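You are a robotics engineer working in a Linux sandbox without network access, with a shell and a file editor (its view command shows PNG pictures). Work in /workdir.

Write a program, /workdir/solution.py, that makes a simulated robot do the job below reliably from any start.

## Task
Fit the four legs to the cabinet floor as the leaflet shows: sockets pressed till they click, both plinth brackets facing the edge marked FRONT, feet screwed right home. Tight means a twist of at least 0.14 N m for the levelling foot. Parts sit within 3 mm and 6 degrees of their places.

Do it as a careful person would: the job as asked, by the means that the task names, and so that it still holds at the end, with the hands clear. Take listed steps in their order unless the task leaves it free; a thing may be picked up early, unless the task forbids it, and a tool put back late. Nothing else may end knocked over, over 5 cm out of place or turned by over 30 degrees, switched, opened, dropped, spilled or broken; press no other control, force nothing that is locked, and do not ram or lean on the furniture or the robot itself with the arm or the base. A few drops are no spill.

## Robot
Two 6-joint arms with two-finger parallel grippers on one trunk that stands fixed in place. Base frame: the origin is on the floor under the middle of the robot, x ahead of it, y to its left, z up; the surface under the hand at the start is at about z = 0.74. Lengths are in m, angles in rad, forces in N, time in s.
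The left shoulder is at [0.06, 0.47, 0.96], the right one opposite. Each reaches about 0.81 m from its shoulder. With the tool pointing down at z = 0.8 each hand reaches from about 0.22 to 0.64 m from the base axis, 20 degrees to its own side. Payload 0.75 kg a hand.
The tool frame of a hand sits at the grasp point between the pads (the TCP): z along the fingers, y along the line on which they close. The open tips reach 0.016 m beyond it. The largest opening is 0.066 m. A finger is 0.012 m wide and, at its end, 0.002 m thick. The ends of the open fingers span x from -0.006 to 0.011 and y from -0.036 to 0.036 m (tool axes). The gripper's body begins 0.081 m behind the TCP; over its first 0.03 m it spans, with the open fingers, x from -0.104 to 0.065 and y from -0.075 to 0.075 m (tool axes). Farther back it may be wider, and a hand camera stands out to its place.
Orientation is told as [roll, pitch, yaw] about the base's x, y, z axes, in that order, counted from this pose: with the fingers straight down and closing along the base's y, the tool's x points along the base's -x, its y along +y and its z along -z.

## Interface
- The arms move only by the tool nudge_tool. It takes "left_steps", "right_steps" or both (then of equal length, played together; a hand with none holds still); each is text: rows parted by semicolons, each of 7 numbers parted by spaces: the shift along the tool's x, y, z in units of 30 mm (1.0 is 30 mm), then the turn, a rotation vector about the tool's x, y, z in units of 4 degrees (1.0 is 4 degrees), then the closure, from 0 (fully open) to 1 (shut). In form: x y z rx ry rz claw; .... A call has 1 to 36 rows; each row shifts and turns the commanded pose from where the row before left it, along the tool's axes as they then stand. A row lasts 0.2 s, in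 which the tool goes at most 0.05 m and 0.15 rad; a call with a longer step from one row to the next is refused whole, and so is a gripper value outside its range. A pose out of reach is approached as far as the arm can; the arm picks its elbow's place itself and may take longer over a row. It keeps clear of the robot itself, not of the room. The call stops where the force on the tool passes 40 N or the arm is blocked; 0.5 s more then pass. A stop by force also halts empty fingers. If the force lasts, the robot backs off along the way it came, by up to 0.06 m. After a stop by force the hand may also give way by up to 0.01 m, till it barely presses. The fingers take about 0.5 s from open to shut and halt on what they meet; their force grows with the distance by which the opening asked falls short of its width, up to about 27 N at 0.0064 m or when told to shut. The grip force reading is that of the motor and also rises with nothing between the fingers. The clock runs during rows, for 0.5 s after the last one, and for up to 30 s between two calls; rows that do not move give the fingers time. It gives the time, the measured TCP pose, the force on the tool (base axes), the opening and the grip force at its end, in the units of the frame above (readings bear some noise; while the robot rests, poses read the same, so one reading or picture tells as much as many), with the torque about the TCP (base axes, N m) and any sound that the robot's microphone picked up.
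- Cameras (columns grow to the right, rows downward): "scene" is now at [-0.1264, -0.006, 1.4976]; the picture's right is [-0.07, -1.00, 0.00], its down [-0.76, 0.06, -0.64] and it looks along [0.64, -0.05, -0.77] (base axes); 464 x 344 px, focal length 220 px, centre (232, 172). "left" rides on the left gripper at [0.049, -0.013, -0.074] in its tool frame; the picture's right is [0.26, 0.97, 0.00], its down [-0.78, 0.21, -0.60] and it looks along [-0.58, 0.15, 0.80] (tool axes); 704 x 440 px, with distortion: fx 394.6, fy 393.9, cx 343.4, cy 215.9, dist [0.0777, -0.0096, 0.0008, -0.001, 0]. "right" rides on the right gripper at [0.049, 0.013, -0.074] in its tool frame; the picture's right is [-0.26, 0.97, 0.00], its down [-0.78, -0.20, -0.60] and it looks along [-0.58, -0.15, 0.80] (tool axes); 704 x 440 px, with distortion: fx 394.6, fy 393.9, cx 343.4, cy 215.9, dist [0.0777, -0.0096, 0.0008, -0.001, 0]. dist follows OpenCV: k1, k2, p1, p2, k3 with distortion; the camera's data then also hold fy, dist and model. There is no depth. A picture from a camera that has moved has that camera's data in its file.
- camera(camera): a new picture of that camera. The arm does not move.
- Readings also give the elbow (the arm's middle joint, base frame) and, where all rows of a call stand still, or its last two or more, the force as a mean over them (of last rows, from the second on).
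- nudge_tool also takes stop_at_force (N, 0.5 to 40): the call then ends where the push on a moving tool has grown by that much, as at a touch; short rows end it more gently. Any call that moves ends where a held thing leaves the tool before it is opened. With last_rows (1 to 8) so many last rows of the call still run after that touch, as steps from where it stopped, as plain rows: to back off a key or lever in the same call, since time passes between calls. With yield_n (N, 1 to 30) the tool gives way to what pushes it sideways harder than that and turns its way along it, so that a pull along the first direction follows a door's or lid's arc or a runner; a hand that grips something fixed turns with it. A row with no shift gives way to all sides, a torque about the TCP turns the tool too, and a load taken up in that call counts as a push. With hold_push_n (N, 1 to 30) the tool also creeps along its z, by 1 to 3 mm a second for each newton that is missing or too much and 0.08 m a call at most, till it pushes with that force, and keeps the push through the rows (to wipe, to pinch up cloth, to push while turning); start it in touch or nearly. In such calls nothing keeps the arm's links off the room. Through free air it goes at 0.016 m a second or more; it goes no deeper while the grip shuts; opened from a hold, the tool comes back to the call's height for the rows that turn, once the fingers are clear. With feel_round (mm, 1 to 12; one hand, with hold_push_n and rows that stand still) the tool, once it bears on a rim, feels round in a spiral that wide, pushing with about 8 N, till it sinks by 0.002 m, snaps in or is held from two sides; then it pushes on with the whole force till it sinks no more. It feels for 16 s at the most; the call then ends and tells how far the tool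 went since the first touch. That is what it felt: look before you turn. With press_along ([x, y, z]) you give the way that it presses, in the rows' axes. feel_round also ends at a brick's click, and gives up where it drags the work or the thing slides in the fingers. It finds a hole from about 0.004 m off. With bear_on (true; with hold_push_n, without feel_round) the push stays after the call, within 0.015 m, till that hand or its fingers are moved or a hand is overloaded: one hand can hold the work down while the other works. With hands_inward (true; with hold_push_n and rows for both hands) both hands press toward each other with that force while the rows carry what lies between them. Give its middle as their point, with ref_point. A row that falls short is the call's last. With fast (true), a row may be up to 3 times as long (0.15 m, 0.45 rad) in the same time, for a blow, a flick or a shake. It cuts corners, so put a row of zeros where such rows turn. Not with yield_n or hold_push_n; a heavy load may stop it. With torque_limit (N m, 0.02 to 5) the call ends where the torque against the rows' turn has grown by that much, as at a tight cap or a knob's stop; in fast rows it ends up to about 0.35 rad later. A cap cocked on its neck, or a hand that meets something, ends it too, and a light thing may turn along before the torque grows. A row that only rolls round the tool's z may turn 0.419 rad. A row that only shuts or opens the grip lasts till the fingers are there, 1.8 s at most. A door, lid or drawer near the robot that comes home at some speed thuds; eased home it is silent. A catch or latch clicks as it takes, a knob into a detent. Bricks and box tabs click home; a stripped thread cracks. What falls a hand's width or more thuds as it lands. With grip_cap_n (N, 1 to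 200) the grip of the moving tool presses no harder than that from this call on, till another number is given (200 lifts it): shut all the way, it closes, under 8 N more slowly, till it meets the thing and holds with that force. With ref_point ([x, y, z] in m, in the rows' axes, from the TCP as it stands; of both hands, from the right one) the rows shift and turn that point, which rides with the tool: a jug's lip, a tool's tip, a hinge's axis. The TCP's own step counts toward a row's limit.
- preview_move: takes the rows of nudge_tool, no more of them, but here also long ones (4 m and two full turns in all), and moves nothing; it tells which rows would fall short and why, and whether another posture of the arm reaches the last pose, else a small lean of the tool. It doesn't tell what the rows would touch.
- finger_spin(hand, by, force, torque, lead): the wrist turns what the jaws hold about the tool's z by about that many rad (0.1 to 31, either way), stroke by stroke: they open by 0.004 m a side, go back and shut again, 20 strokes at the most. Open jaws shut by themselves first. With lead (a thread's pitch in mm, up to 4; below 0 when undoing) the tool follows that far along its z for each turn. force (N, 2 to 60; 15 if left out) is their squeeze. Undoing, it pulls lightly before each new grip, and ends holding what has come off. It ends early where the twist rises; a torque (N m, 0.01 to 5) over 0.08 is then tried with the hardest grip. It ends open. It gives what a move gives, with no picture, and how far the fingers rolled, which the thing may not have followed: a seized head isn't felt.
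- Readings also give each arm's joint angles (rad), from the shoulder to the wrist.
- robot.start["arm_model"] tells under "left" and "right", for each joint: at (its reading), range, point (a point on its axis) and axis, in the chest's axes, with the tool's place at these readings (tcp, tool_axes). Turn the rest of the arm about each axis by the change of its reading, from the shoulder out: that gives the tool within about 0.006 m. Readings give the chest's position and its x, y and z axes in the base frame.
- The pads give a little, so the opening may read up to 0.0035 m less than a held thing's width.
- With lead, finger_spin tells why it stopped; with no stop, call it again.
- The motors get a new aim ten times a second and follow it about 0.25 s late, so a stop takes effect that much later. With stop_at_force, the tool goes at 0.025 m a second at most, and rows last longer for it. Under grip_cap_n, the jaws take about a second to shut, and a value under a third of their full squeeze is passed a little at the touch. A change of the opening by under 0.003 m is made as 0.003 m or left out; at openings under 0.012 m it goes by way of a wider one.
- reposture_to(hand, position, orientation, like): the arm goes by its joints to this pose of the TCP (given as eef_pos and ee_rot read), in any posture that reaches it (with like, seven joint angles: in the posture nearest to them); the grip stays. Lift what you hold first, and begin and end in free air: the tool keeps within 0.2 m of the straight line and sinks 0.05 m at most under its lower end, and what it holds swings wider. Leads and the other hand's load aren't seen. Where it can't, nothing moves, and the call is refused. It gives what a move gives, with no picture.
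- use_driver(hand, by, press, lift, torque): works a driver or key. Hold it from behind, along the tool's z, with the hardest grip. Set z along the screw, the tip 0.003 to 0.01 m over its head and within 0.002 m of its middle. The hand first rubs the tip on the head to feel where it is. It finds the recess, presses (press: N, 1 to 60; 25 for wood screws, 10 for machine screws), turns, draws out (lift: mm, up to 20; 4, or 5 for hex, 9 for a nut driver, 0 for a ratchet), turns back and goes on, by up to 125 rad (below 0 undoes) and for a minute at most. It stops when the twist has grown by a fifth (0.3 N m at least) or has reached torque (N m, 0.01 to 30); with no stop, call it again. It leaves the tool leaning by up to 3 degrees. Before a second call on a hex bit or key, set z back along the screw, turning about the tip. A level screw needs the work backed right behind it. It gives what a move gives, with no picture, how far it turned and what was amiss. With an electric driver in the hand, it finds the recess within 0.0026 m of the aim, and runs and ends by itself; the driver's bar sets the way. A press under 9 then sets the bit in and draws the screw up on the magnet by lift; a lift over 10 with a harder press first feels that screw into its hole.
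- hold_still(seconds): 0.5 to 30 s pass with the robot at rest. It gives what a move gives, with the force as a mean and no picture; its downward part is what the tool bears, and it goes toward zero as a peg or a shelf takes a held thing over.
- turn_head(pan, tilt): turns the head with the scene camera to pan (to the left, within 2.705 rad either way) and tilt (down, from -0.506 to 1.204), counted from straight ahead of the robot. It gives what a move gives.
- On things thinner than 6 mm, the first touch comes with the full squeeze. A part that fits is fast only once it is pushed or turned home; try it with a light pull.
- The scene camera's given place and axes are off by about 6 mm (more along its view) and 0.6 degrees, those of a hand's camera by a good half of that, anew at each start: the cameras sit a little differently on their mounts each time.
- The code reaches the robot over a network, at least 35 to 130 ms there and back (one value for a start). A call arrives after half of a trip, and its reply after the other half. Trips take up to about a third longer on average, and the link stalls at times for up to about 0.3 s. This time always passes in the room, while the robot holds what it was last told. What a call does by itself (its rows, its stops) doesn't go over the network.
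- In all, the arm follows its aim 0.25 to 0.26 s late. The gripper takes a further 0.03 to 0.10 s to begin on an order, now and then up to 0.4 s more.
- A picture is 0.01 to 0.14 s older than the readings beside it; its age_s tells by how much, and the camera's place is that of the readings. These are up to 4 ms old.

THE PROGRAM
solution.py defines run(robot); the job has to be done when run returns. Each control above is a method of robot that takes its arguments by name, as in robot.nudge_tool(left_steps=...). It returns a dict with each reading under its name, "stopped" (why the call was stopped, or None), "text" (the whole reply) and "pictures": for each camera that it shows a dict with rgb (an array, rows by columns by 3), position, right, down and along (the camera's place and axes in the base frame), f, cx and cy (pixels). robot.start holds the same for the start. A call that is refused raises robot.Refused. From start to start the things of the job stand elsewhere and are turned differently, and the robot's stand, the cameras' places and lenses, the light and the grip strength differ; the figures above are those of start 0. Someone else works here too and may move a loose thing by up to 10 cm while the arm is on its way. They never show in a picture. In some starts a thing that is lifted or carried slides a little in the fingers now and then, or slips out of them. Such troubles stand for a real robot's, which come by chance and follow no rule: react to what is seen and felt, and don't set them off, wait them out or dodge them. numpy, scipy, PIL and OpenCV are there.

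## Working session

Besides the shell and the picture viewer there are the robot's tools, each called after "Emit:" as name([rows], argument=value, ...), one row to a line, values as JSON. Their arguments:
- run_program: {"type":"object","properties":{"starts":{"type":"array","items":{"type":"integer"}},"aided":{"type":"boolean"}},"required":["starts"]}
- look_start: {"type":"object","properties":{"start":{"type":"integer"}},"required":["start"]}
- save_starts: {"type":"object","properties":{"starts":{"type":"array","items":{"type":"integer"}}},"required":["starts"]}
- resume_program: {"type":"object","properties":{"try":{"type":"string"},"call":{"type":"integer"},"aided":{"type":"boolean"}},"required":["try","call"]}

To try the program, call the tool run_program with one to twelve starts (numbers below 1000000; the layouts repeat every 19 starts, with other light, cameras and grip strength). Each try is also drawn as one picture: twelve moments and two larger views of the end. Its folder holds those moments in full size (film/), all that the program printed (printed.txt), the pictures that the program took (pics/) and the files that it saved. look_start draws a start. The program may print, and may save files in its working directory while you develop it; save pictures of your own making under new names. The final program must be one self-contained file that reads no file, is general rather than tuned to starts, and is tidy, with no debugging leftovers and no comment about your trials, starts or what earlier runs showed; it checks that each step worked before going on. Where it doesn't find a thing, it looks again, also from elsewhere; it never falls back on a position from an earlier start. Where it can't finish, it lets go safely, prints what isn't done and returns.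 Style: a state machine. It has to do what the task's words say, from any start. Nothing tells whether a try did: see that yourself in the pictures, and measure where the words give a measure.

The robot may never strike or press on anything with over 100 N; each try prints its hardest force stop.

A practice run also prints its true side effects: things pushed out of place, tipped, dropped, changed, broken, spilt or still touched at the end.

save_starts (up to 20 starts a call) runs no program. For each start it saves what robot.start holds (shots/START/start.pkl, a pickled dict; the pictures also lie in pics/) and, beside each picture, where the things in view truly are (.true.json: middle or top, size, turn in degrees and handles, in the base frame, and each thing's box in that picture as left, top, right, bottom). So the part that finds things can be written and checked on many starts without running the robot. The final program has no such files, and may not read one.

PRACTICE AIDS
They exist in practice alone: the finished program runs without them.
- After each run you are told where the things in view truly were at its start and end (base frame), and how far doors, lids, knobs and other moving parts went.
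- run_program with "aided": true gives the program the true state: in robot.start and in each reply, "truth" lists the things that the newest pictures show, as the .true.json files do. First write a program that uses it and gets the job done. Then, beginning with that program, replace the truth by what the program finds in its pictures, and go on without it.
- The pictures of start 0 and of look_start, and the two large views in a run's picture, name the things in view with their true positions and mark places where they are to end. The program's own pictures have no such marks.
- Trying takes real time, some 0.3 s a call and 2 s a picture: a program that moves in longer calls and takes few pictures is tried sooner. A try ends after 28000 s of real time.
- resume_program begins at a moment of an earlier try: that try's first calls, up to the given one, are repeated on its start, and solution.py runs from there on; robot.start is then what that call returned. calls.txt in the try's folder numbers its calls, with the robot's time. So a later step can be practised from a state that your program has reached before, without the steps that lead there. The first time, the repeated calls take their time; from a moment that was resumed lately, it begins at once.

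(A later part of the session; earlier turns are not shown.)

View /workdir/runs/043_start113/film.png

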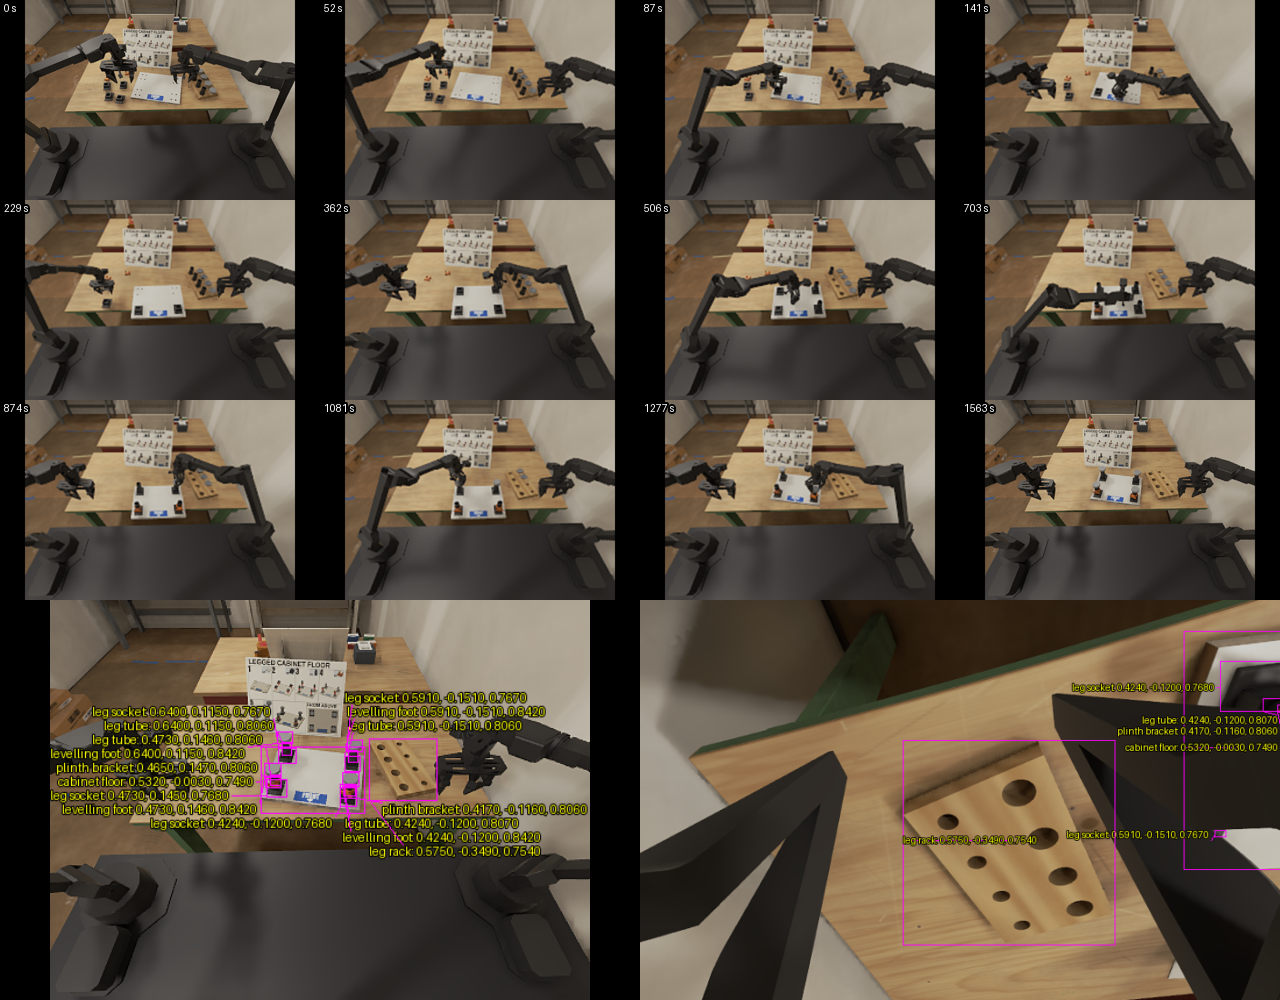

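```bash
cd /workdir && cat src/70_job.py
```

```text
# ----------------------------------------------------------------------------
# The job, as a state machine: each state is a method that returns the next one
# ----------------------------------------------------------------------------

STROKE, LIGHT_SQUEEZE, TIGHT = 4.1, 8, 0.25
MOST_CHOICES = 90


class Job(Worker):
    """place is the held part's goal in the floor's frame, and leg that goal's leg, if it is a seat.
    tries is how often the part may yet be tried there before it is set down and taken anew.
    drawn tells whether the floor has been drawn nearer from its origin, and trouble where a part was lost."""

    def __init__(self, robot):
        super().__init__(robot)
        self.origin = self.place = self.leg = None
        self.drawn = False
        self.trouble, self.failed_grips = [], []
        self.choices = self.tries = 0

    def run(self):
        state = self.survey
        state = getattr(self, "first", state)  #dbg
        while state:
            checkpoint(self, state)  #dbg
            try:
                state = state()
            except Dropped:
                state = self.recover
            except (Stuck, self.robot.Refused) as reason:
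                print("Stopping:", reason)
                log(traceback.format_exc())  #dbg
                state = None if state == self.withdraw else self.withdraw
        undone = ["%s of the %s leg" % (kind.name, name) for kind in KINDS for leg, name in zip(kind.legs, LEG_NAMES)
                  if not (self.bench and self.bench.done(kind, leg))]
        print("Not done: " + ", ".join(undone) if undone else "All four legs are fitted.")

    # Finding things

    def survey(self):
        """Finds the floor with the head camera, then calibrates each arm on it."""
        for arm in self.arms:
            arm.move(view_for(arm, PARKED))
        picture, floor = self.overview()
        self.bench = bench = Bench(Survey(self.arms, floor), find_leaflet(picture), find_table_edge(picture, floor))
        for arm in self.arms:
            mounted, seen = False, 0
            for view in FLOOR_VIEWS:
                arm.move(view_for(arm, view, frame(bench.floor[:3, 3])))
                mounted = mounted or arm.find_mount()
                picture = arm.look()
                seen += bench.sight_floor(arm, picture)
                if view is FLOOR_VIEWS[0]:
                    bench.balance(arm, picture)
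            self.park(arm)
            if not mounted or seen < len(FLOOR_VIEWS) - 1:
                self.setback("the %s hand's camera did not find the floor or its fingers" % arm.side)
                return self.survey
        self.origin = bench.floor
        return self.take_stock

    def take_stock(self):
        """Finds the parts where they are laid out."""
        for arm in self.arms:
            for view in STOCK_VIEWS:
                if self.bench.missing():
                    self.travel(arm, view_for(arm, view))
                    self.bench.take_stock(arm.look())
        return self.search

    def search(self):
        """Looks for missing parts: first where the trouble was, then all over the table. Whatever
        has the colour of one and is not accounted for gets a look from three sides."""
        bench, studied = self.bench, []

        def remoteness(spot):
            return min((np.linalg.norm(spot[:2] - at[:2]) for at in self.trouble), default=0)

        spots = sorted(np.mgrid[bench.edge + 0.05:0.82:0.14, -0.42:0.43:0.14].reshape(2, -1).T, key=remoteness)
        looks = [(spot, yaw) for yaw in (0, 40, -40) for spot in self.trouble]
        for view in looks + [(spot, yaw) for yaw in (0, 30) for spot in spots]:
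            if not bench.missing():
                return self.choose
            picture = self.look_at(*view)
            if not self.trouble:
                bench.take_stock(picture)
            for kind in bench.missing():
                for spot in sorted(bench.clue(picture, kind).spots(), key=remoteness):
                    fresh = all(np.linalg.norm(spot - other) > 0.04 for other in studied)
                    if fresh and kind in bench.missing() and np.linalg.norm(spot[:2] - view[0][:2]) < 0.16:
                        studied.append(spot)
                        bench.find_stray([self.look_at(spot, yaw) for yaw in (-45, 0, 45)], kind, spot)
        raise Stuck("not found: " + ", ".join(kind.name for kind in bench.missing()))

    def recover(self):
        """Opens the hand that has lost its part, and goes looking for that."""
        self.holding = None
        self.trouble = [self.arm.pose[:3, 3], self.last_held]
        self.setback("a %s slipped out" % self.part.kind.name)
        self.arm.grip(FULL_OPENING)
        return self.search

    # Moving parts

    def choose(self):
        """Takes the steps in the leaflet's order, each with the part, hand and grip that come easiest."""
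        bench, self.choices = self.bench, self.choices + 1
        if self.choices > MOST_CHOICES:
            raise Stuck("the job makes no headway")
        self.part = next((part for part in bench.parts if part.leg and not part.fast), None)
        if self.part:
            return self.screw_in if self.part.kind is FOOT else self.press_home
        kind = next((kind for kind in KINDS if bench.open_legs(kind)), None)
        if kind is None:
            return self.square_brackets
        if not self.ready_legs(kind):
            return self.slide_floor
        parts = bench.loose(kind)
        in_the_way = [part for part in parts if part.leaning or bench.on_floor(part.pose)]
        routes = self.routes(kind, parts, in_the_way)
        ways = [(*routes.take(bench, part, self.failed_grips), part) for part in parts]
        cost, self.arm, self.grip, self.part = min(
            ways, key=lambda way: way[0] + 15 * apart(way[3].pose, bench.floor) - 100 * (way[3] in in_the_way))
        log("chosen", kind.name, self.arm.side, round(cost, 1), xyz(self.part.pose), "tilt", round(np.arccos(-self.grip[2, 2]) / DEG), "tool", round(np.arccos(-(self.part.pose @ self.grip)[2, 2]) / DEG))  #dbg
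        if cost == np.inf:
            raise Stuck("no way to take a " + kind.name)
        return self.pick

    def pick(self):
        """Finds the part again from just above it, takes it and lifts it clear."""
        arm, part, bench = self.arm, self.part, self.bench
        unsure = part.kind is TUBE and not part.racked
        if unsure and part.erect:
            unsure = not (self.find_tenon(part) or bench.on_floor(part.pose))
        self.tries = 0 if unsure else 2
        for _ in range(3):
            expected = part.pose
            self.travel(arm, self.viewpoint(part))
            if not bench.confirm(arm.look(), part):
                return self.lose(part, "a %s is not where it was" % part.kind.name)
            if apart(expected, part.pose) < 0.01:
                break
        tool = part.pose @ self.grip[None]
        if strain(arm, tool) + bench.crowding(part, tool, [part.kind.width(self.grip)]) == np.inf:
            self.setback("a %s needs another grip" % part.kind.name)
            return self.choose
        if not self.close_on(arm, part):
            self.failed_grips.append(part.pose @ self.grip)
            return self.lose(part, "the fingers did not get hold of a " + part.kind.name)
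        self.grip = nudged(self.grip, gap(part.pose @ self.grip, arm.pose) * (1, 0, 1, 0, 1, 0))
        bench.known.remove(part)
        self.holding, self.last_held, self.place = arm.opening, part.middle, None
        arm.move(raised(arm.pose, 0.012 + part.racked * STEM_LENGTH), speed=0.06)
        self.check_hold()
        self.measure_grip(arm.look())
        return self.carry

    def carry(self):
        """Brings the part over its next place, and from there measures both it and the floor."""
        arm, kind, bench = self.arm, self.part.kind, self.bench
        for _ in range(5):
            if self.place is None or not self.feasible():
                cost, self.place, self.leg = self.routes(kind, [self.part]).put(arm, self.grip, self.tries == 0)
                log("place", round(cost, 1), self.leg, xyz(self.place), "tool", round(np.arccos(-(self.place @ self.grip)[2, 2]) / DEG))  #dbg
                if cost == np.inf:
                    break
            sees_floor = (self.place @ self.grip)[2, 2] < -np.cos(30 * DEG)
            self.travel(arm, self.lookout(self.above_place(), self.place) if sees_floor else self.above_place())
            picture, floor = arm.look(), bench.floor
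            self.measure_grip(picture)
            if sees_floor and not self.track_floor(arm, self.past_part(picture)):
                continue
            if apart(floor, bench.floor) < 0.01 and self.feasible():
                self.travel(arm, self.above_place())
                return self.insert if self.leg else self.set_down
        self.setback("a %s cannot be put anywhere as it is held" % kind.name)
        self.failed_grips.append(self.part.pose @ self.grip)
        return self.put_back

    def put_back(self):
        """Brings the part back over the spot that it was taken from."""
        self.place, self.leg = inverse(self.bench.floor) @ self.part.pose, None
        self.travel(self.arm, raised(self.above_place(), self.part.racked * STEM_LENGTH))
        return self.set_down

    def set_down(self):
        """Stands the part down, for the other hand or for another grip."""
        arm, part, place = self.arm, self.part, self.bench.floor @ self.place
        arm.line_up(place @ self.grip, inverse(self.grip)[:3, 3], (0.010, 0.006, 0.003, 0.003), 0.0025)
        self.check_hold()
        arm.press(raised(place @ self.grip, -0.004))
        log("down", f6(gap(place, arm.pose @ inverse(self.grip))), arm.force)  #dbg
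        pose = part.kind.settled(slid(place, arm.pose @ inverse(self.grip)))
        racked, leaning = (flag and apart(place, part.pose) < 0.004 for flag in (part.racked, part.leaning))
        self.bench.known.append(Part(part.kind, pose, racked, leaning, merit=1.0))
        self.let_go(arm)
        return self.choose

    def slide_floor(self):
        """Slides the floor by its front legs with both hands: nearer for the work on the back legs, then back."""
        bench, nearer = self.bench, not self.drawn
        goal = bench.work_place(self.arms, LEGS if nearer else FRONT_LEGS, self.origin)
        handles = [bench.fitted(TUBE, leg) or bench.fitted(SOCKET, leg) for leg in FRONT_LEGS]
        if distance_to_go(bench.floor, goal) > 0.015 and all(map(self.take_hold, handles, self.arms)):
            floor = bench.floor
            holds = {arm: inverse(floor) @ arm.pose for arm in self.arms}
            shares = np.linspace(0, 1, int(distance_to_go(floor, goal) / 0.007) + 3)[1:]
            move_together({arm: [raised(blend(floor, goal, share) @ hold, -0.002) for share in shares]
                           for arm, hold in holds.items()})
            bench.survey.loosen(5, 2, blend(*(arm.pose @ inverse(hold) for arm, hold in holds.items()), 0.5))
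            log("slid", xyz(goal), xyz(bench.floor))  #dbg
        for arm in self.arms:
            if arm.claw > 0:
                self.let_go(arm)
        self.drawn = nearer and distance_to_go(bench.floor, goal) < 0.025
        if nearer and not self.drawn:
            self.setback("the floor did not come along")
        return self.choose

    # Fitting parts

    def insert(self):
        """Works the part into its seat and presses it home."""
        arm, part, kind = self.arm, self.part, self.part.kind
        seat, clicks = self.bench.floor @ self.place, arm.clicks
        if not self.seek(raised(seat, kind.lead)):
            self.setback("a %s did not enter its seat" % kind.name)
            arm.follow(raised(seat, kind.lead + 0.02) @ self.grip, speed=0.05)
            self.place, self.tries = None, self.tries - 1
            return self.carry
        target = slid(seat, arm.pose @ inverse(self.grip)) @ self.grip
        arm.follow(target, speed=0.04)
        home = self.bear_down(target, clicks)
        self.bench.fit_in(part, self.leg, yaw_of(self.place))
        self.let_go(arm)
        part.fast = home and kind is not FOOT
        return self.screw_in if kind is FOOT else self.inspect

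    def inspect(self):
        """Looks whether the part that was worked on is all the way down in its seat."""
        part, kind = self.part, self.part.kind
        off = self.side_view(part)
        if off is None or off[2] > kind.mouth - 0.3 * kind.lead:
            return self.lose(part, "a %s is not in its seat" % kind.name)
        part.proud = off[2] * (off[2] > 0.003)
        part.fast = part.fast and part.proud == 0
        if not part.fast:
            self.setback("a %s is not right home" % kind.name)
        return self.choose

    def press_home(self):
        """Takes a part that is not yet home anew, and presses it again."""
        part = self.part
        if self.take_hold(part):
            part.fast = self.bear_down(self.bench.floor @ part.place @ self.grip, self.arm.clicks)
            part.proud = 0.0
            self.let_go(self.arm)
        return self.inspect

    def screw_in(self):
        """Runs a foot down nearly all of its thread, in long strokes with a light grip."""
        foot = self.part
        if not self.take_hold(foot, squeeze=LIGHT_SQUEEZE):
            return self.inspect
        arm, start, room = self.arm, self.grip @ upright(yaw=-STROKE / 2), STROKE / 2
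        while True:
            turn = np.clip((foot.proud - 0.001) / THREAD_PITCH * 2 * np.pi, 0, room)
            free = arm.roll(turn, torque_limit=0.15)
            foot.proud -= turn * THREAD_PITCH / (2 * np.pi)
            log("stroke", round(turn, 2), free, f6(gap(self.bench.placed(foot).pose @ start, arm.pose)))  #dbg
            arm.grip(FULL_OPENING)
            if not free or foot.proud < 0.0012:
                return self.tighten
            arm.centre_on(self.bench.placed(foot).pose @ start)
            arm.grip(0, LIGHT_SQUEEZE)
            room = STROKE

    def tighten(self):
        """Turns the foot on, with the hand centred anew each time, till it has twice withstood the torque."""
        foot, arm, stops = self.part, self.arm, 0
        for _ in range(8):
            arm.centre_on(raised(self.bench.floor @ foot.place @ self.grip, 0.002))
            reply = self.robot.finger_spin(hand=arm.side, by=2, force=15, torque=TIGHT, lead=1e3 * THREAD_PITCH)
            arm.read(reply)
            log("spun", f6(gap(self.bench.floor @ foot.place @ self.grip, arm.pose)))  #dbg
            arm.grip(FULL_OPENING)
            stops = stops + 1 if "twist" in (reply["stopped"] or "") else 0
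            if stops == 2:
                break
        foot.fast, foot.proud = stops == 2, 0.0
        self.let_go(arm)
        return self.inspect

    def square_brackets(self):
        """The brackets turn freely on their tubes: two fingertips on the plate set each square to the front."""
        plate = tool_at((BRACKET.corners[:, 0].min(), 0, 0.007), 0, 30 * DEG) @ frame(-FINGERTIP)
        for arm, leg in zip(self.arms, FRONT_LEGS):
            bracket = self.bench.fitted(BRACKET, leg)
            for tries_left in range(4, -1, -1):
                off = self.side_view(bracket)
                bracket.fast = off is not None and abs(off[5]) < (2 if tries_left > 1 else 4) * DEG
                if bracket.fast or not tries_left:
                    break
                touch, ahead = self.bench.placed(bracket).pose @ plate, self.bench.floor[:3, 0]
                arm.grip(0.034)
                for distance in (0.03, 0.02, 0.014):
                    arm.move(shifted(touch, -distance * ahead))
                arm.follow(shifted(touch, 0.004 * ahead), speed=0.02)
                log("squared", f6(gap(touch, arm.pose)), arm.force)  #dbg
                arm.follow(shifted(touch, -0.02 * ahead), speed=0.04)
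                arm.grip(FULL_OPENING)
        return self.withdraw

    def withdraw(self):
        """Puts back what is still held, and takes both hands clear."""
        self.setbacks = 0
        if self.holding:
            self.put_back()
            self.set_down()
        for arm in self.arms:
            if arm.claw > 0:
                self.let_go(arm)
        for arm in self.arms if self.bench else []:
            self.park(arm)

    # What the states go by

    def ready_legs(self, kind):
        """The open legs to work on as the floor now lies; the front feet go in once it is back in its place."""
        front_ready = not (self.drawn and kind is FOOT)
        return [leg for leg in self.bench.open_legs(kind) if (front_ready if leg in FRONT_LEGS else self.drawn)]

    def routes(self, kind, parts, without=()):
        bench = self.bench
        terrain = bench.terrain(parts=[part for part in bench.parts if part not in without])
        toppled = not all(part.erect for part in parts)
        return Routes(self.arms, terrain, bench.edge, kind, bench.floor, self.ready_legs(kind), toppled)

    def above_place(self):
        return raised(self.bench.floor @ self.place @ self.grip, 0.02 + (self.part.kind.lead if self.leg else 0))

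    def feasible(self):
        cost = effort(self.arm, self.bench.floor @ self.place @ self.grip[None], self.bench.terrain())[0]
        return cost + (self.part.kind.misfit(self.grip) if self.leg else 0) < np.inf

    def lose(self, part, why):
        """Gives up what was known of a part that is not as expected, and gives the state that finds it again."""
        self.setback(why)
        if part.racked:
            self.trouble = []
            self.bench.forget_rack()
            return self.take_stock
        self.trouble = [part.middle]
        self.bench.known.remove(part)
        return self.search


def run(robot):
    robot = Tap(robot)  #dbg
    Job(robot).run()
```

```bash
cd /workdir && cat src/65_worker.py src/50_kinds.py
```

```text
# ----------------------------------------------------------------------------
# The moves and checks that the states of the job share
# ----------------------------------------------------------------------------

# Hand poses for the left arm, mirrored for the right: x, y, z, yaw, tilt.
FLOOR_VIEWS = [(-0.20, 0.11, 0.20, -10, 0), (-0.15, 0.10, 0.13, -35, 0), (-0.12, 0.13, 0.10, -10, 18),
               (-0.15, 0.04, 0.10, 25, 0), (-0.05, 0.14, 0.12, -65, 10)]
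STOCK_VIEWS = [(0.27, 0.21, 0.96, 0, 0), (0.27, 0.36, 0.96, 0, 0), (0.45, 0.35, 0.96, 0, 0), (0.45, 0.21, 0.96, 0, 0)]
SIDE_VIEWS = [(-0.075, 0, 0.05, 0, 20), (-0.05, 0.02, 0.06, 0, 10), (-0.09, -0.02, 0.06, 0, 15)]
PARKED = (0.28, 0.36, 0.98, 0, 0)
# The search for a seat: radius in mm, share of the doubt in the part's yaw, push in N.
CIRCLES = [(2, 0, 4), (3.5, 0, 5), (3.5, 0, 7), (5, 0.5, 7), (5, -0.5, 7), (6.5, 1, 7), (6.5, -1, 7)]
EMPTY_HEIGHT = 0.865
MOST_SETBACKS = 40


def view_for(arm, view, origin=np.eye(4)):
    x, y, z, yaw, tilt = view
    return arm.within_reach(origin @ tool_at((x, arm.sign * y, z), arm.sign * yaw * DEG, tilt * DEG), 0.95)


def view_of(arm, spot, yaw):
    """A pose from which the hand's camera has a spot of the table in the middle of its picture."""
    view = tool_at((0, 0, 0.93), yaw - arm.sign * 15 * DEG)
    middle = arm.sited(arm.lens, view).on_plane(arm.lens.centre, TABLE_HEIGHT + 0.025)[0]
    return arm.within_reach(shifted(view, (*np.clip(spot[:2] - middle[:2], (0.19, -0.48), (0.65, 0.48)), 0)), 0.95)


class Dropped(Exception):
    """The part has left the fingers."""


class Stuck(Exception):
    """The job cannot go on."""


class Worker:
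    """arm is the arm at work, part what it works on, and grip the tool's pose in that part's frame.
    While the part is carried, holding is the opening at which the fingers took it."""

    def __init__(self, robot):
        self.robot = robot
        self.arms = [Arm(robot, "left"), Arm(robot, "right")]
        self.bench = self.arm = self.part = self.grip = None
        self.holding = self.last_held = None
        self.setbacks = 0

    def setback(self, what):
        print("Setback:", what)
        log("SETBACK", what)  #dbg
        self.setbacks += 1
        if self.setbacks > MOST_SETBACKS:
            raise Stuck("too many setbacks")

    # Getting about

    def bulk(self):
        """Points on the hand and on what it holds."""
        return np.vstack([HAND, moved(inverse(self.grip), self.part.kind.corners)]) if self.holding else HAND

    def park(self, arm):
        if arm.claw < 1 and (abs(arm.pose[1, 3]) < 0.3 or arm.pose[2, 3] < 0.93):
            arm.move(*way_over(arm, view_for(arm, PARKED), self.bench.terrain(0.016), HAND, EMPTY_HEIGHT))

    def travel(self, arm, target):
        """Takes an arm over everything to the target, after the other one has made way."""
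        self.park(self.arms[arm is self.arms[0]])
        path = [target]
        if apart(arm.pose, target) > 0.03 or np.linalg.norm(gap(arm.pose, target)[3:]) > 10 * DEG:
            path = way_over(arm, target, self.bench.terrain(0.016), self.bulk(), 0 if self.holding else EMPTY_HEIGHT)
        path = chaos(self, arm, path)  #dbg
        arrived = arm.move(*path, speed=0.12 if self.holding else 0.2)
        self.check_hold()
        if not arrived:
            self.setback("the %s arm was stopped on its way" % arm.side)
            arm.move(raised(arm.pose, 0.04))
            self.travel(arm, target)

    # Looking

    def overview(self):
        """A picture of the head camera and the floor's pose in it; the head turns till it is found."""
        for pan, tilt in (None, None), (0, 0.85), (0.25, 0.7), (-0.25, 1.0):
            if pan is not None:
                self.robot.turn_head(pan=pan, tilt=tilt)
            picture = Picture(self.robot.camera(camera="scene")["pictures"]["scene"])
            floor = find_floor(picture)
            if floor is not None:
                return picture, floor
        raise Stuck("the cabinet floor was not found")

    def track_floor(self, arm, picture):
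        """Measures the floor in the arm's picture, and tells whether it was there. If not, it is sought anew."""
        bench = self.bench
        bench.survey.loosen(2, 0.6)
        if bench.sight_floor(arm, picture):
            return True
        self.setback("the floor is not where it was")
        self.travel(arm, view_for(arm, PARKED))
        bench.survey.loosen(15, 3, self.overview()[1])
        for view in FLOOR_VIEWS[:2]:
            self.travel(arm, view_for(arm, view, frame(bench.floor[:3, 3] + 0.04 * UP)))
            bench.sight_floor(arm, self.past_part(arm.look()))
        return False

    def past_part(self, picture):
        """The picture of the arm at work, with a screen for what it holds."""
        if self.holding:
            picture.screens.append((self.part.kind.shape, inverse(self.arm.mount) @ inverse(self.grip), 0.002))
        return picture

    def viewpoint(self, part, behind=0.012):
        """Where the open hand stands clear above a part that it is to take, and has it in full view."""
        target = part.pose @ self.grip
        rise = moved(part.pose, part.kind.corners)[:, 2].max() + 0.016 - moved(target, HAND)[:, 2].min()
        view = target @ frame((behind, 0, -rise))
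        view = self.arm.within_reach(raised(view, target[2, 3] + rise - view[2, 3]))
        return raised(view, max(0.014 - self.bench.terrain().clearance(view, HAND), 0))

    def lookout(self, above, place):
        """A pose near the given one from where the camera can well measure a place on the floor."""
        arm, terrain, rated = self.arm, self.bench.terrain(), []
        for turn in (0, 30, -30, 60, -60, 90, -90):
            turned = frame(above[:3, 3], exp_rot(turn * DEG * UP) @ above[:3, :3])
            back = unit(turned[:3, 0] * (1, 1, 0))
            for behind, aside in np.mgrid[0:0.17:0.04, -0.04:0.05:0.04].reshape(2, -1).T:
                view = arm.within_reach(shifted(turned, behind * back + aside * np.cross(UP, back)), 0.96)
                view = raised(view, max(0.012 - terrain.clearance(view, self.bulk()), 0))
                cost = 10 * apart(view, above) + abs(turn) / 20 + effort(arm, view[None], terrain)[0] / 5
                if self.holding:
                    cost += 60 * max(self.bench.edge + 0.05 - view[0, 3], 0)
                if cost < min([entry[0] for entry in rated], default=np.inf):
                    cost += self.bench.blur(self.past_part(arm.sited(arm.lens, view)), place[:3, 3])
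                    rated.append((cost, view))
        log("lookout", [(round(c, 1), round(apart(v, above), 3)) for c, v in sorted(rated, key=lambda e: e[0])[:1]])  #dbg
        return min(rated, key=lambda entry: entry[0], default=(0, above))[1]

    def measure_grip(self, picture):
        """Finds how the part lies between the fingers; it may have slid along them or swung round their line."""
        arm, kind = self.arm, self.part.kind
        pads = transport(self.grip @ frame(PAD))
        spin = transport(frame(moved(self.grip, PAD)))[:, 5] * (4 if kind is BRACKET else 1) * DEG
        for wider in (1, 3):
            sigma = np.r_[2.5e-3 * wider, 0.7e-3, 2.5e-3 * wider, 1 * DEG, 3 * DEG * wider, 0.5 * DEG]
            doubt = pads @ np.diag(sigma ** 2) @ pads.T + np.outer(spin, spin) * wider
            fit = locate(picture, kind.shape, inverse(arm.mount) @ inverse(self.grip), doubt, 1500 * wider)
            log("held", kind.name, round(fit.match, 2), int(fit.support), f6(gap(inverse(self.grip), arm.mount @ fit.pose)), arm.opening)  #dbg
            if fit.match > 0.7:
                break
        shot(picture, "held", [(kind.shape, fit.pose)])  #dbg
        if fit.match > 0.5:
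            self.grip = inverse(arm.mount @ fit.pose)

    def find_tenon(self, tube):
        """Looks how a standing tube's square end is turned, and tells whether that showed."""
        self.travel(self.arm, self.viewpoint(tube, behind=0.07))
        picture = self.arm.look()
        turn = self.bench.tenon_turn(picture, tube) if self.bench.confirm(picture, tube) else None
        if turn is not None:
            tube.pose, self.grip = tube.pose @ upright(yaw=turn), upright(yaw=-turn) @ self.grip
        return turn is not None

    def side_view(self, part):
        """Looks from the front for a part on its leg. Gives the twist by which it is off its place, or None."""
        bench, kind = self.bench, part.kind
        arm, sigma = self.arms[part.leg[1] < 0], spread(1.5, 5, 0.4, 10 if kind is BRACKET else 1)
        for view in SIDE_VIEWS:
            view = view_for(arm, view, bench.floor @ on_leg(part.leg, part.place[2, 3] + kind.centre[2]))
            self.travel(arm, raised(view, max(0.012 - bench.terrain().clearance(view, HAND), 0)))
            picture = arm.look()
            if bench.blur(picture, part.place[:3, 3]) < 10 and not self.track_floor(arm, picture):
                continue
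            fit, seen = bench.examine(picture, bench.placed(part), sigma)
            log("side", kind.name, round(fit.match, 2), int(fit.support), f6(gap(bench.floor @ part.place, seen)))  #dbg
            shot(picture, "side", [(kind.shape, fit.pose)])  #dbg
            if fit.match > 0.55 and fit.support > 40:
                return gap(bench.floor @ part.place, seen)
        return None

    def look_at(self, spot, yaw):
        """A picture of a spot of the table, from the side that the yaw tells, in degrees."""
        arm = self.arms[int(spot[1] < 0)]
        self.travel(arm, view_of(arm, spot, yaw * DEG))
        return arm.look()

    # Taking hold and letting go

    def close_on(self, arm, part, squeeze=FULL_SQUEEZE):
        """Comes down round a part and shuts the fingers; if they do not find it, they open and rise again."""
        target, width, opening = part.pose @ self.grip, part.kind.width(self.grip), FULL_OPENING
        approach = target @ frame((0, 0, -0.014))
        if self.bench.crowding(part, target[None], [width]) > 0:
            opening = snug(width)
            arm.grip(opening)
            arm.move(self.viewpoint(part, behind=0), speed=0.1)
        for _ in range(3):
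            arm.move(approach, speed=0.1)
            if apart(arm.pose, approach) < 0.008:
                arm.line_up(target, PAD, (0.005, 0, 0, 0, 0), 0.002)
            log("close_on", f6(gap(target, arm.pose)), round(width, 4), round(opening, 3))  #dbg
            if apart(arm.pose, target) < 0.005:
                arm.grip(0, squeeze)
                if -0.006 < arm.opening - width < 0.002:
                    return True
                break
        arm.grip(opening)
        arm.move(approach, raised(approach, 0.04), speed=0.1)
        arm.grip(FULL_OPENING)
        return False

    def take_hold(self, part, arm=None, squeeze=FULL_SQUEEZE):
        """Grips a fitted part as uprightly as an arm can; a foot dead on its axis, for turning."""
        kind, bench = part.kind, self.bench
        grips = np.array([tool_at((0, 0, 0.005), turn * DEG) for turn in ALL_ROUND]) if kind is FOOT else kind.grips
        costs = {one: effort(one, part.pose @ grips, bench.terrain_round(part)) + 2 * kind.misfit(grips)
                 for one in ([arm] if arm else self.arms)}
        self.arm = arm = min(costs, key=lambda one: costs[one].min())
        self.grip = grips[costs[arm].argmin()]
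        for _ in range(3 if costs[arm].min() < np.inf else 0):
            self.travel(arm, self.lookout(self.viewpoint(bench.placed(part)), part.place))
            if self.track_floor(arm, arm.look()):
                self.travel(arm, self.viewpoint(bench.placed(part)))
                if self.close_on(arm, part, squeeze):
                    return True
        return False

    def let_go(self, arm):
        self.holding = None
        arm.grip(FULL_OPENING)
        arm.move(raised(arm.pose, 0.025), speed=0.08)

    def check_hold(self):
        if self.holding:
            if self.arm.opening < self.holding - 0.006:
                raise Dropped
            self.last_held = self.arm.pose[:3, 3]

    # Putting in

    def seek(self, mouth):
        """Brings the part down on the mouth of its seat, and circles it there under a light push till it sinks in."""
        arm, kind, clicks = self.arm, self.part.kind, self.arm.clicks
        tip = moved(inverse(self.grip), (0, 0, kind.corners[:, 2].min()))
        arm.line_up(mouth @ self.grip, tip, [0.011, 0.008, 0.005] + [0.003] * 5, 0.0011)
        self.check_hold()
        arm.anchor(0.75)
        arm.follow(raised(mouth @ self.grip, -0.001))
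        depth = 0.0
        for radius, turn, push in CIRCLES:
            ring = ring_points(radius / 1e3, np.arange(8) * np.pi / 4)
            arm.press(*[mouth @ upright(x, y, -0.001 - max(depth, 0), turn * kind.yaw_doubt) @ self.grip
                        for x, y in [(0, 0), *ring, (0, 0)]], push=push)
            self.check_hold()
            depth = mouth[2, 3] + self.grip[2, 3] - arm.pose[2, 3]
            log("height", f6(np.r_[arm.pose[:3, 3] - (mouth @ self.grip)[:3, 3], gap(mouth @ self.grip, arm.pose)[3:]]), arm.force, arm.clicks)  #dbg
            if depth > min(0.3 * kind.lead, 0.008) or arm.clicks > clicks:
                return True
        return False

    def bear_down(self, target, clicks):
        """Presses harder and harder till a socket clicks, or another part is all the way down."""
        arm, kind = self.arm, self.part.kind
        for push in kind.pushes:
            steady = arm.press(raised(target, max(arm.pose[2, 3] - target[2, 3] - 0.004, 0)), push=push)
            down = arm.pose[2, 3] - target[2, 3] < 0.002
            log("height", f6(np.r_[arm.pose[:3, 3] - target[:3, 3], gap(target, arm.pose)[3:]]), arm.force, arm.clicks)  #dbg
            if not steady or (arm.clicks > clicks if kind is SOCKET else down):
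                break
        arm.press(target)
        return down or arm.clicks > clicks
# ----------------------------------------------------------------------------
# The kinds of part, the ways to hold them and the ways they can rest
# ----------------------------------------------------------------------------

PAD = np.array([0.0033, 0, 0.008])
FINGERTIP = np.array([-0.0014, 0, 0.016])
THREAD_PITCH, THREAD_LENGTH = 0.003, 0.0117
ERECT = 25 * DEG
LEGS = [(-1, 1), (-1, -1), (1, 1), (1, -1)]
LEG_NAMES = ["front left", "front right", "back left", "back right"]
FRONT_LEGS = LEGS[:2]
ALL_ROUND = range(0, 360, 15)
WORKING_TILTS = (0, 8, 15, 22, 29, 36, 43, 50)
REACHING_TILTS = WORKING_TILTS[4:]
RIGHTING_TILTS = range(57, 332, 7)


def finger_face(margin):
    """Points on the inner face of a finger that is widened by a margin, midway between the two."""
    return np.array([(x, 0, 0.016 + margin - 0.051 * share) for share in np.linspace(0, 1, 18)
                     for x in np.linspace(-0.0014 - margin - 0.0182 * share, 0.0083 + margin + 0.0104 * share, 11)])


def hold(spot, width, turns, tilts, cost=0.0):
    """Tool poses that grip a spot of a part, from each turn and with each tilt, with its width and their cost."""
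    spot = (0, 0, spot) if np.isscalar(spot) else spot
    return [(tool_at(spot, turn * DEG, tilt * DEG) @ frame(-PAD), width, cost) for turn in turns for tilt in tilts]


class Kind:
    """seat is how high the part's frame stands over the floor once it is put in, lead how far it
    slides to get there, and pushes are the forces that are tried on it in turn; the tool may be
    tilted by fit_tilt for that. A lean is a turn about the part's x and y, in degrees: stances
    gives each lean at which it can be let go, with the lean that it then tips into."""

    def __init__(self, name, shape, legs, symmetry, seat, lead, pushes, fit_tilt, holds, stances,
                 yaw_doubt=0, racked=None, thread=0.0):
        self.name, self.shape, self.legs, self.symmetry = name, shape, legs, symmetry
        self.seat, self.lead, self.pushes, self.racked = seat, lead, pushes, racked
        self.fit_tilt, self.yaw_doubt = fit_tilt * DEG, yaw_doubt * DEG
        self.thread, self.mouth, self.round = thread, lead + thread, symmetry > 2
        self.corners = np.vstack(shape.corners)
        self.bulk = Shape(shape.colour)
        self.bulk.hull(self.corners)
        self.centre = moved(holds[0][0], PAD)
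        points, tangents, sides = shape.samples(np.ones(3))
        some = np.linspace(0, len(points) - 1, 100).astype(int)
        self.edges = points[some], tangents[some], 0 * sides[some]
        roomy = finger_face(0.0025)
        clean = [(grip, width, cost) for grip, width, cost in holds if self.width(grip, roomy) < width + 0.005]
        self.grips, self.widths, self.awkward = map(np.array, zip(*clean))
        self.releases = np.array([self.standing(lean) for lean in stances])
        self.tipping = np.array([self.tip(lean, rest) for lean, rest in stances.items()])
        self.rests = [self.standing(lean) for lean, rest in stances.items() if lean == rest]

    def width(self, grip, face=finger_face(0.0)):
        """How far apart the fingers stay when they shut on the part."""
        return sum(1 - self.shape.entries(moved(grip, (0, w, 0)), moved(grip, face), length=2).min() for w in (1, -1))

    def standing(self, lean):
        """The pose at which the part touches the level z = 0 with that lean."""
        pose = frame(rotation=exp_rot(np.radians((*lean, 0))))
        return raised(pose, -moved(pose, self.corners)[:, 2].min())

    def tip(self, lean, rest):
        """The step in its own frame by which the part tips over its lowest corner."""
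        before, after = self.standing(lean), self.standing(rest)
        corner = self.corners[moved(before, self.corners)[:, 2].argmin()]
        return inverse(before) @ shifted(after, (moved(before, corner) - moved(after, corner)) * (1, 1, 0))

    def settled(self, pose):
        """Where the part comes to rest when it is let go at that pose."""
        return pose @ self.tipping[np.argmax(self.releases[:, 2, :3] @ pose[2, :3])]

    def alike(self, pose, other):
        """Whether the part would look about the same at the two poses."""
        step = inverse(self.normalised(pose)) @ other
        turned = step[2, 2] < np.cos(20 * DEG) or not (self.round or abs(step[0, 0]) > np.cos(20 * DEG))
        return not turned and np.linalg.norm(moved(step, self.centre) - self.centre) < 0.008

    def normalised(self, pose):
        """Of the poses that look the same, the one for which the holds and rests are given."""
        if self is BRACKET and pose[2, 2] < 0:
            return pose @ frame(BRACKET_TOP * UP, np.diag([1, -1, -1]))
        if self.round and lean_of(pose) > ERECT:
            return pose @ upright(yaw=np.arctan2(-pose[2, 1], -pose[2, 0]))
        return pose @ upright(yaw=np.pi) if self is SOCKET and pose[2, 1] < pose[2, 0] else pose

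    def misfit(self, grips):
        """What it costs to put the part in with these grips."""
        tilt = np.arccos(np.clip(-grips[..., 2, 2], -1, 1))
        firm = grips[..., 2, :] @ (*PAD, 1) < self.corners[:, 2].max() + 0.002
        return np.where(firm & (tilt < self.fit_tilt), 2 * (tilt / self.fit_tilt) ** 2, np.inf)


def stable(*leans):
    return {lean: lean for lean in ((0, 0),) + leans}


SOCKET = Kind(
    "socket", socket_shape(), LEGS, symmetry=2, seat=0.0, lead=PEG_LENGTH, pushes=(12, 22, 30, 35, 45), fit_tilt=18,
    holds=(hold(0.021, 0.040, (0, 180), WORKING_TILTS)
           + hold(0.021, 0.040, (90, 270), WORKING_TILTS, 0.2)
           + hold(0.021, 0.040, (0, 90, 180, 270), RIGHTING_TILTS, 1)
           + hold(0.0025, 0.056, (0, 180), RIGHTING_TILTS, 1)),
    stances={**stable((107.5, 0), (0, 125.6), (0, 180)), (18, 0): (0, 0), (0, 14): (0, 0), (0, 28): (0, 0)},
    yaw_doubt=1.5)
TUBE = Kind(
    "tube", tube_shape(), LEGS, symmetry=4, seat=SOCKET_TOP, lead=TENON_LENGTH, pushes=(12, 22, 30), fit_tilt=18,
    holds=(hold(0.040, 0.032, ALL_ROUND, WORKING_TILTS)
           + hold(0.040, 0.032, (0, 180), RIGHTING_TILTS, 1)
           + hold(0.026, 0.032, (0, 180), RIGHTING_TILTS, 1.5)
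           + hold(0.053, 0.032, (0, 180), RIGHTING_TILTS, 1.5)),
    stances=stable((0, 94.5)), yaw_doubt=7, racked=0.030)
BRACKET = Kind(
    "bracket", bracket_shape(), FRONT_LEGS, symmetry=1, seat=SOCKET_TOP + FLANGE_TOP, lead=TUBE_TOP - FLANGE_TOP,
    pushes=(3, 10), fit_tilt=26,
    holds=(hold(0.011, 0.042, (0, 180), WORKING_TILTS)
           + hold(0.011, 0.042, (-11, 11, 169, 191), WORKING_TILTS, 0.3)
           + hold(0.011, 0.042, (-22, 22, 158, 202), WORKING_TILTS, 1.5)
           + hold(0.011, 0.042, (0, 180), RIGHTING_TILTS, 1)
           + hold((-0.030, 0, 0.011), 0.047, (0,), REACHING_TILTS)
           + hold((-0.030, 0, 0.011), 0.047, (-10, 10), REACHING_TILTS, 2)
           + hold((-0.009, -0.015, 0.011), 0.047, (90,), REACHING_TILTS)
           + hold((-0.009, -0.015, 0.011), 0.047, (80, 100), REACHING_TILTS, 2)
           + hold((-0.009, 0.015, 0.011), 0.047, (270,), REACHING_TILTS)
           + hold((-0.009, 0.015, 0.011), 0.047, (260, 280), REACHING_TILTS, 2)),
    stances={**stable((0, -90)), (0, -25): (0, 0)})
FOOT = Kind(
    "foot", foot_shape(), LEGS, symmetry=12, seat=SOCKET_TOP + TUBE_TOP + THREAD_LENGTH,
    lead=STEM_LENGTH - THREAD_LENGTH, pushes=(2, 6), fit_tilt=26,
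    holds=(hold(0.008, 0.052, ALL_ROUND, WORKING_TILTS)
           + hold(0.006, 0.052, (0, 180), RIGHTING_TILTS, 1)
           + hold(-0.016, 0.019, (0, 180), RIGHTING_TILTS, 1)
           + hold(-0.016, 0.019, ALL_ROUND, (180,), 1)),
    stances={**stable((0, 60), (0, 180)), (0, 82): (0, 60)}, racked=0.034, thread=THREAD_LENGTH)
KINDS = [SOCKET, TUBE, BRACKET, FOOT]


def on_leg(leg, height, yaw=0.0):
    """A pose on a leg's axis, in the floor's frame."""
    return upright(leg[0] * LEG_X, leg[1] * LEG_Y, height, yaw)


class Part:
    """A part on the bench. merit tells how well it was seen; a leaning one is in none of its kind's rests.
    Once it is fitted it has a leg and a place in the floor's frame, and stands proud of that until it is fast."""

    def __init__(self, kind, pose, racked=False, leaning=False, merit=0.0):
        self.kind, self.pose, self.racked, self.leaning, self.merit = kind, pose, racked, leaning, merit
        self.leg = self.place = None
        self.proud, self.fast = 0.0, False

    @property
    def middle(self):
        return moved(self.pose, self.kind.centre)

    @property
    def erect(self):
        return lean_of(self.pose) < ERECT
```

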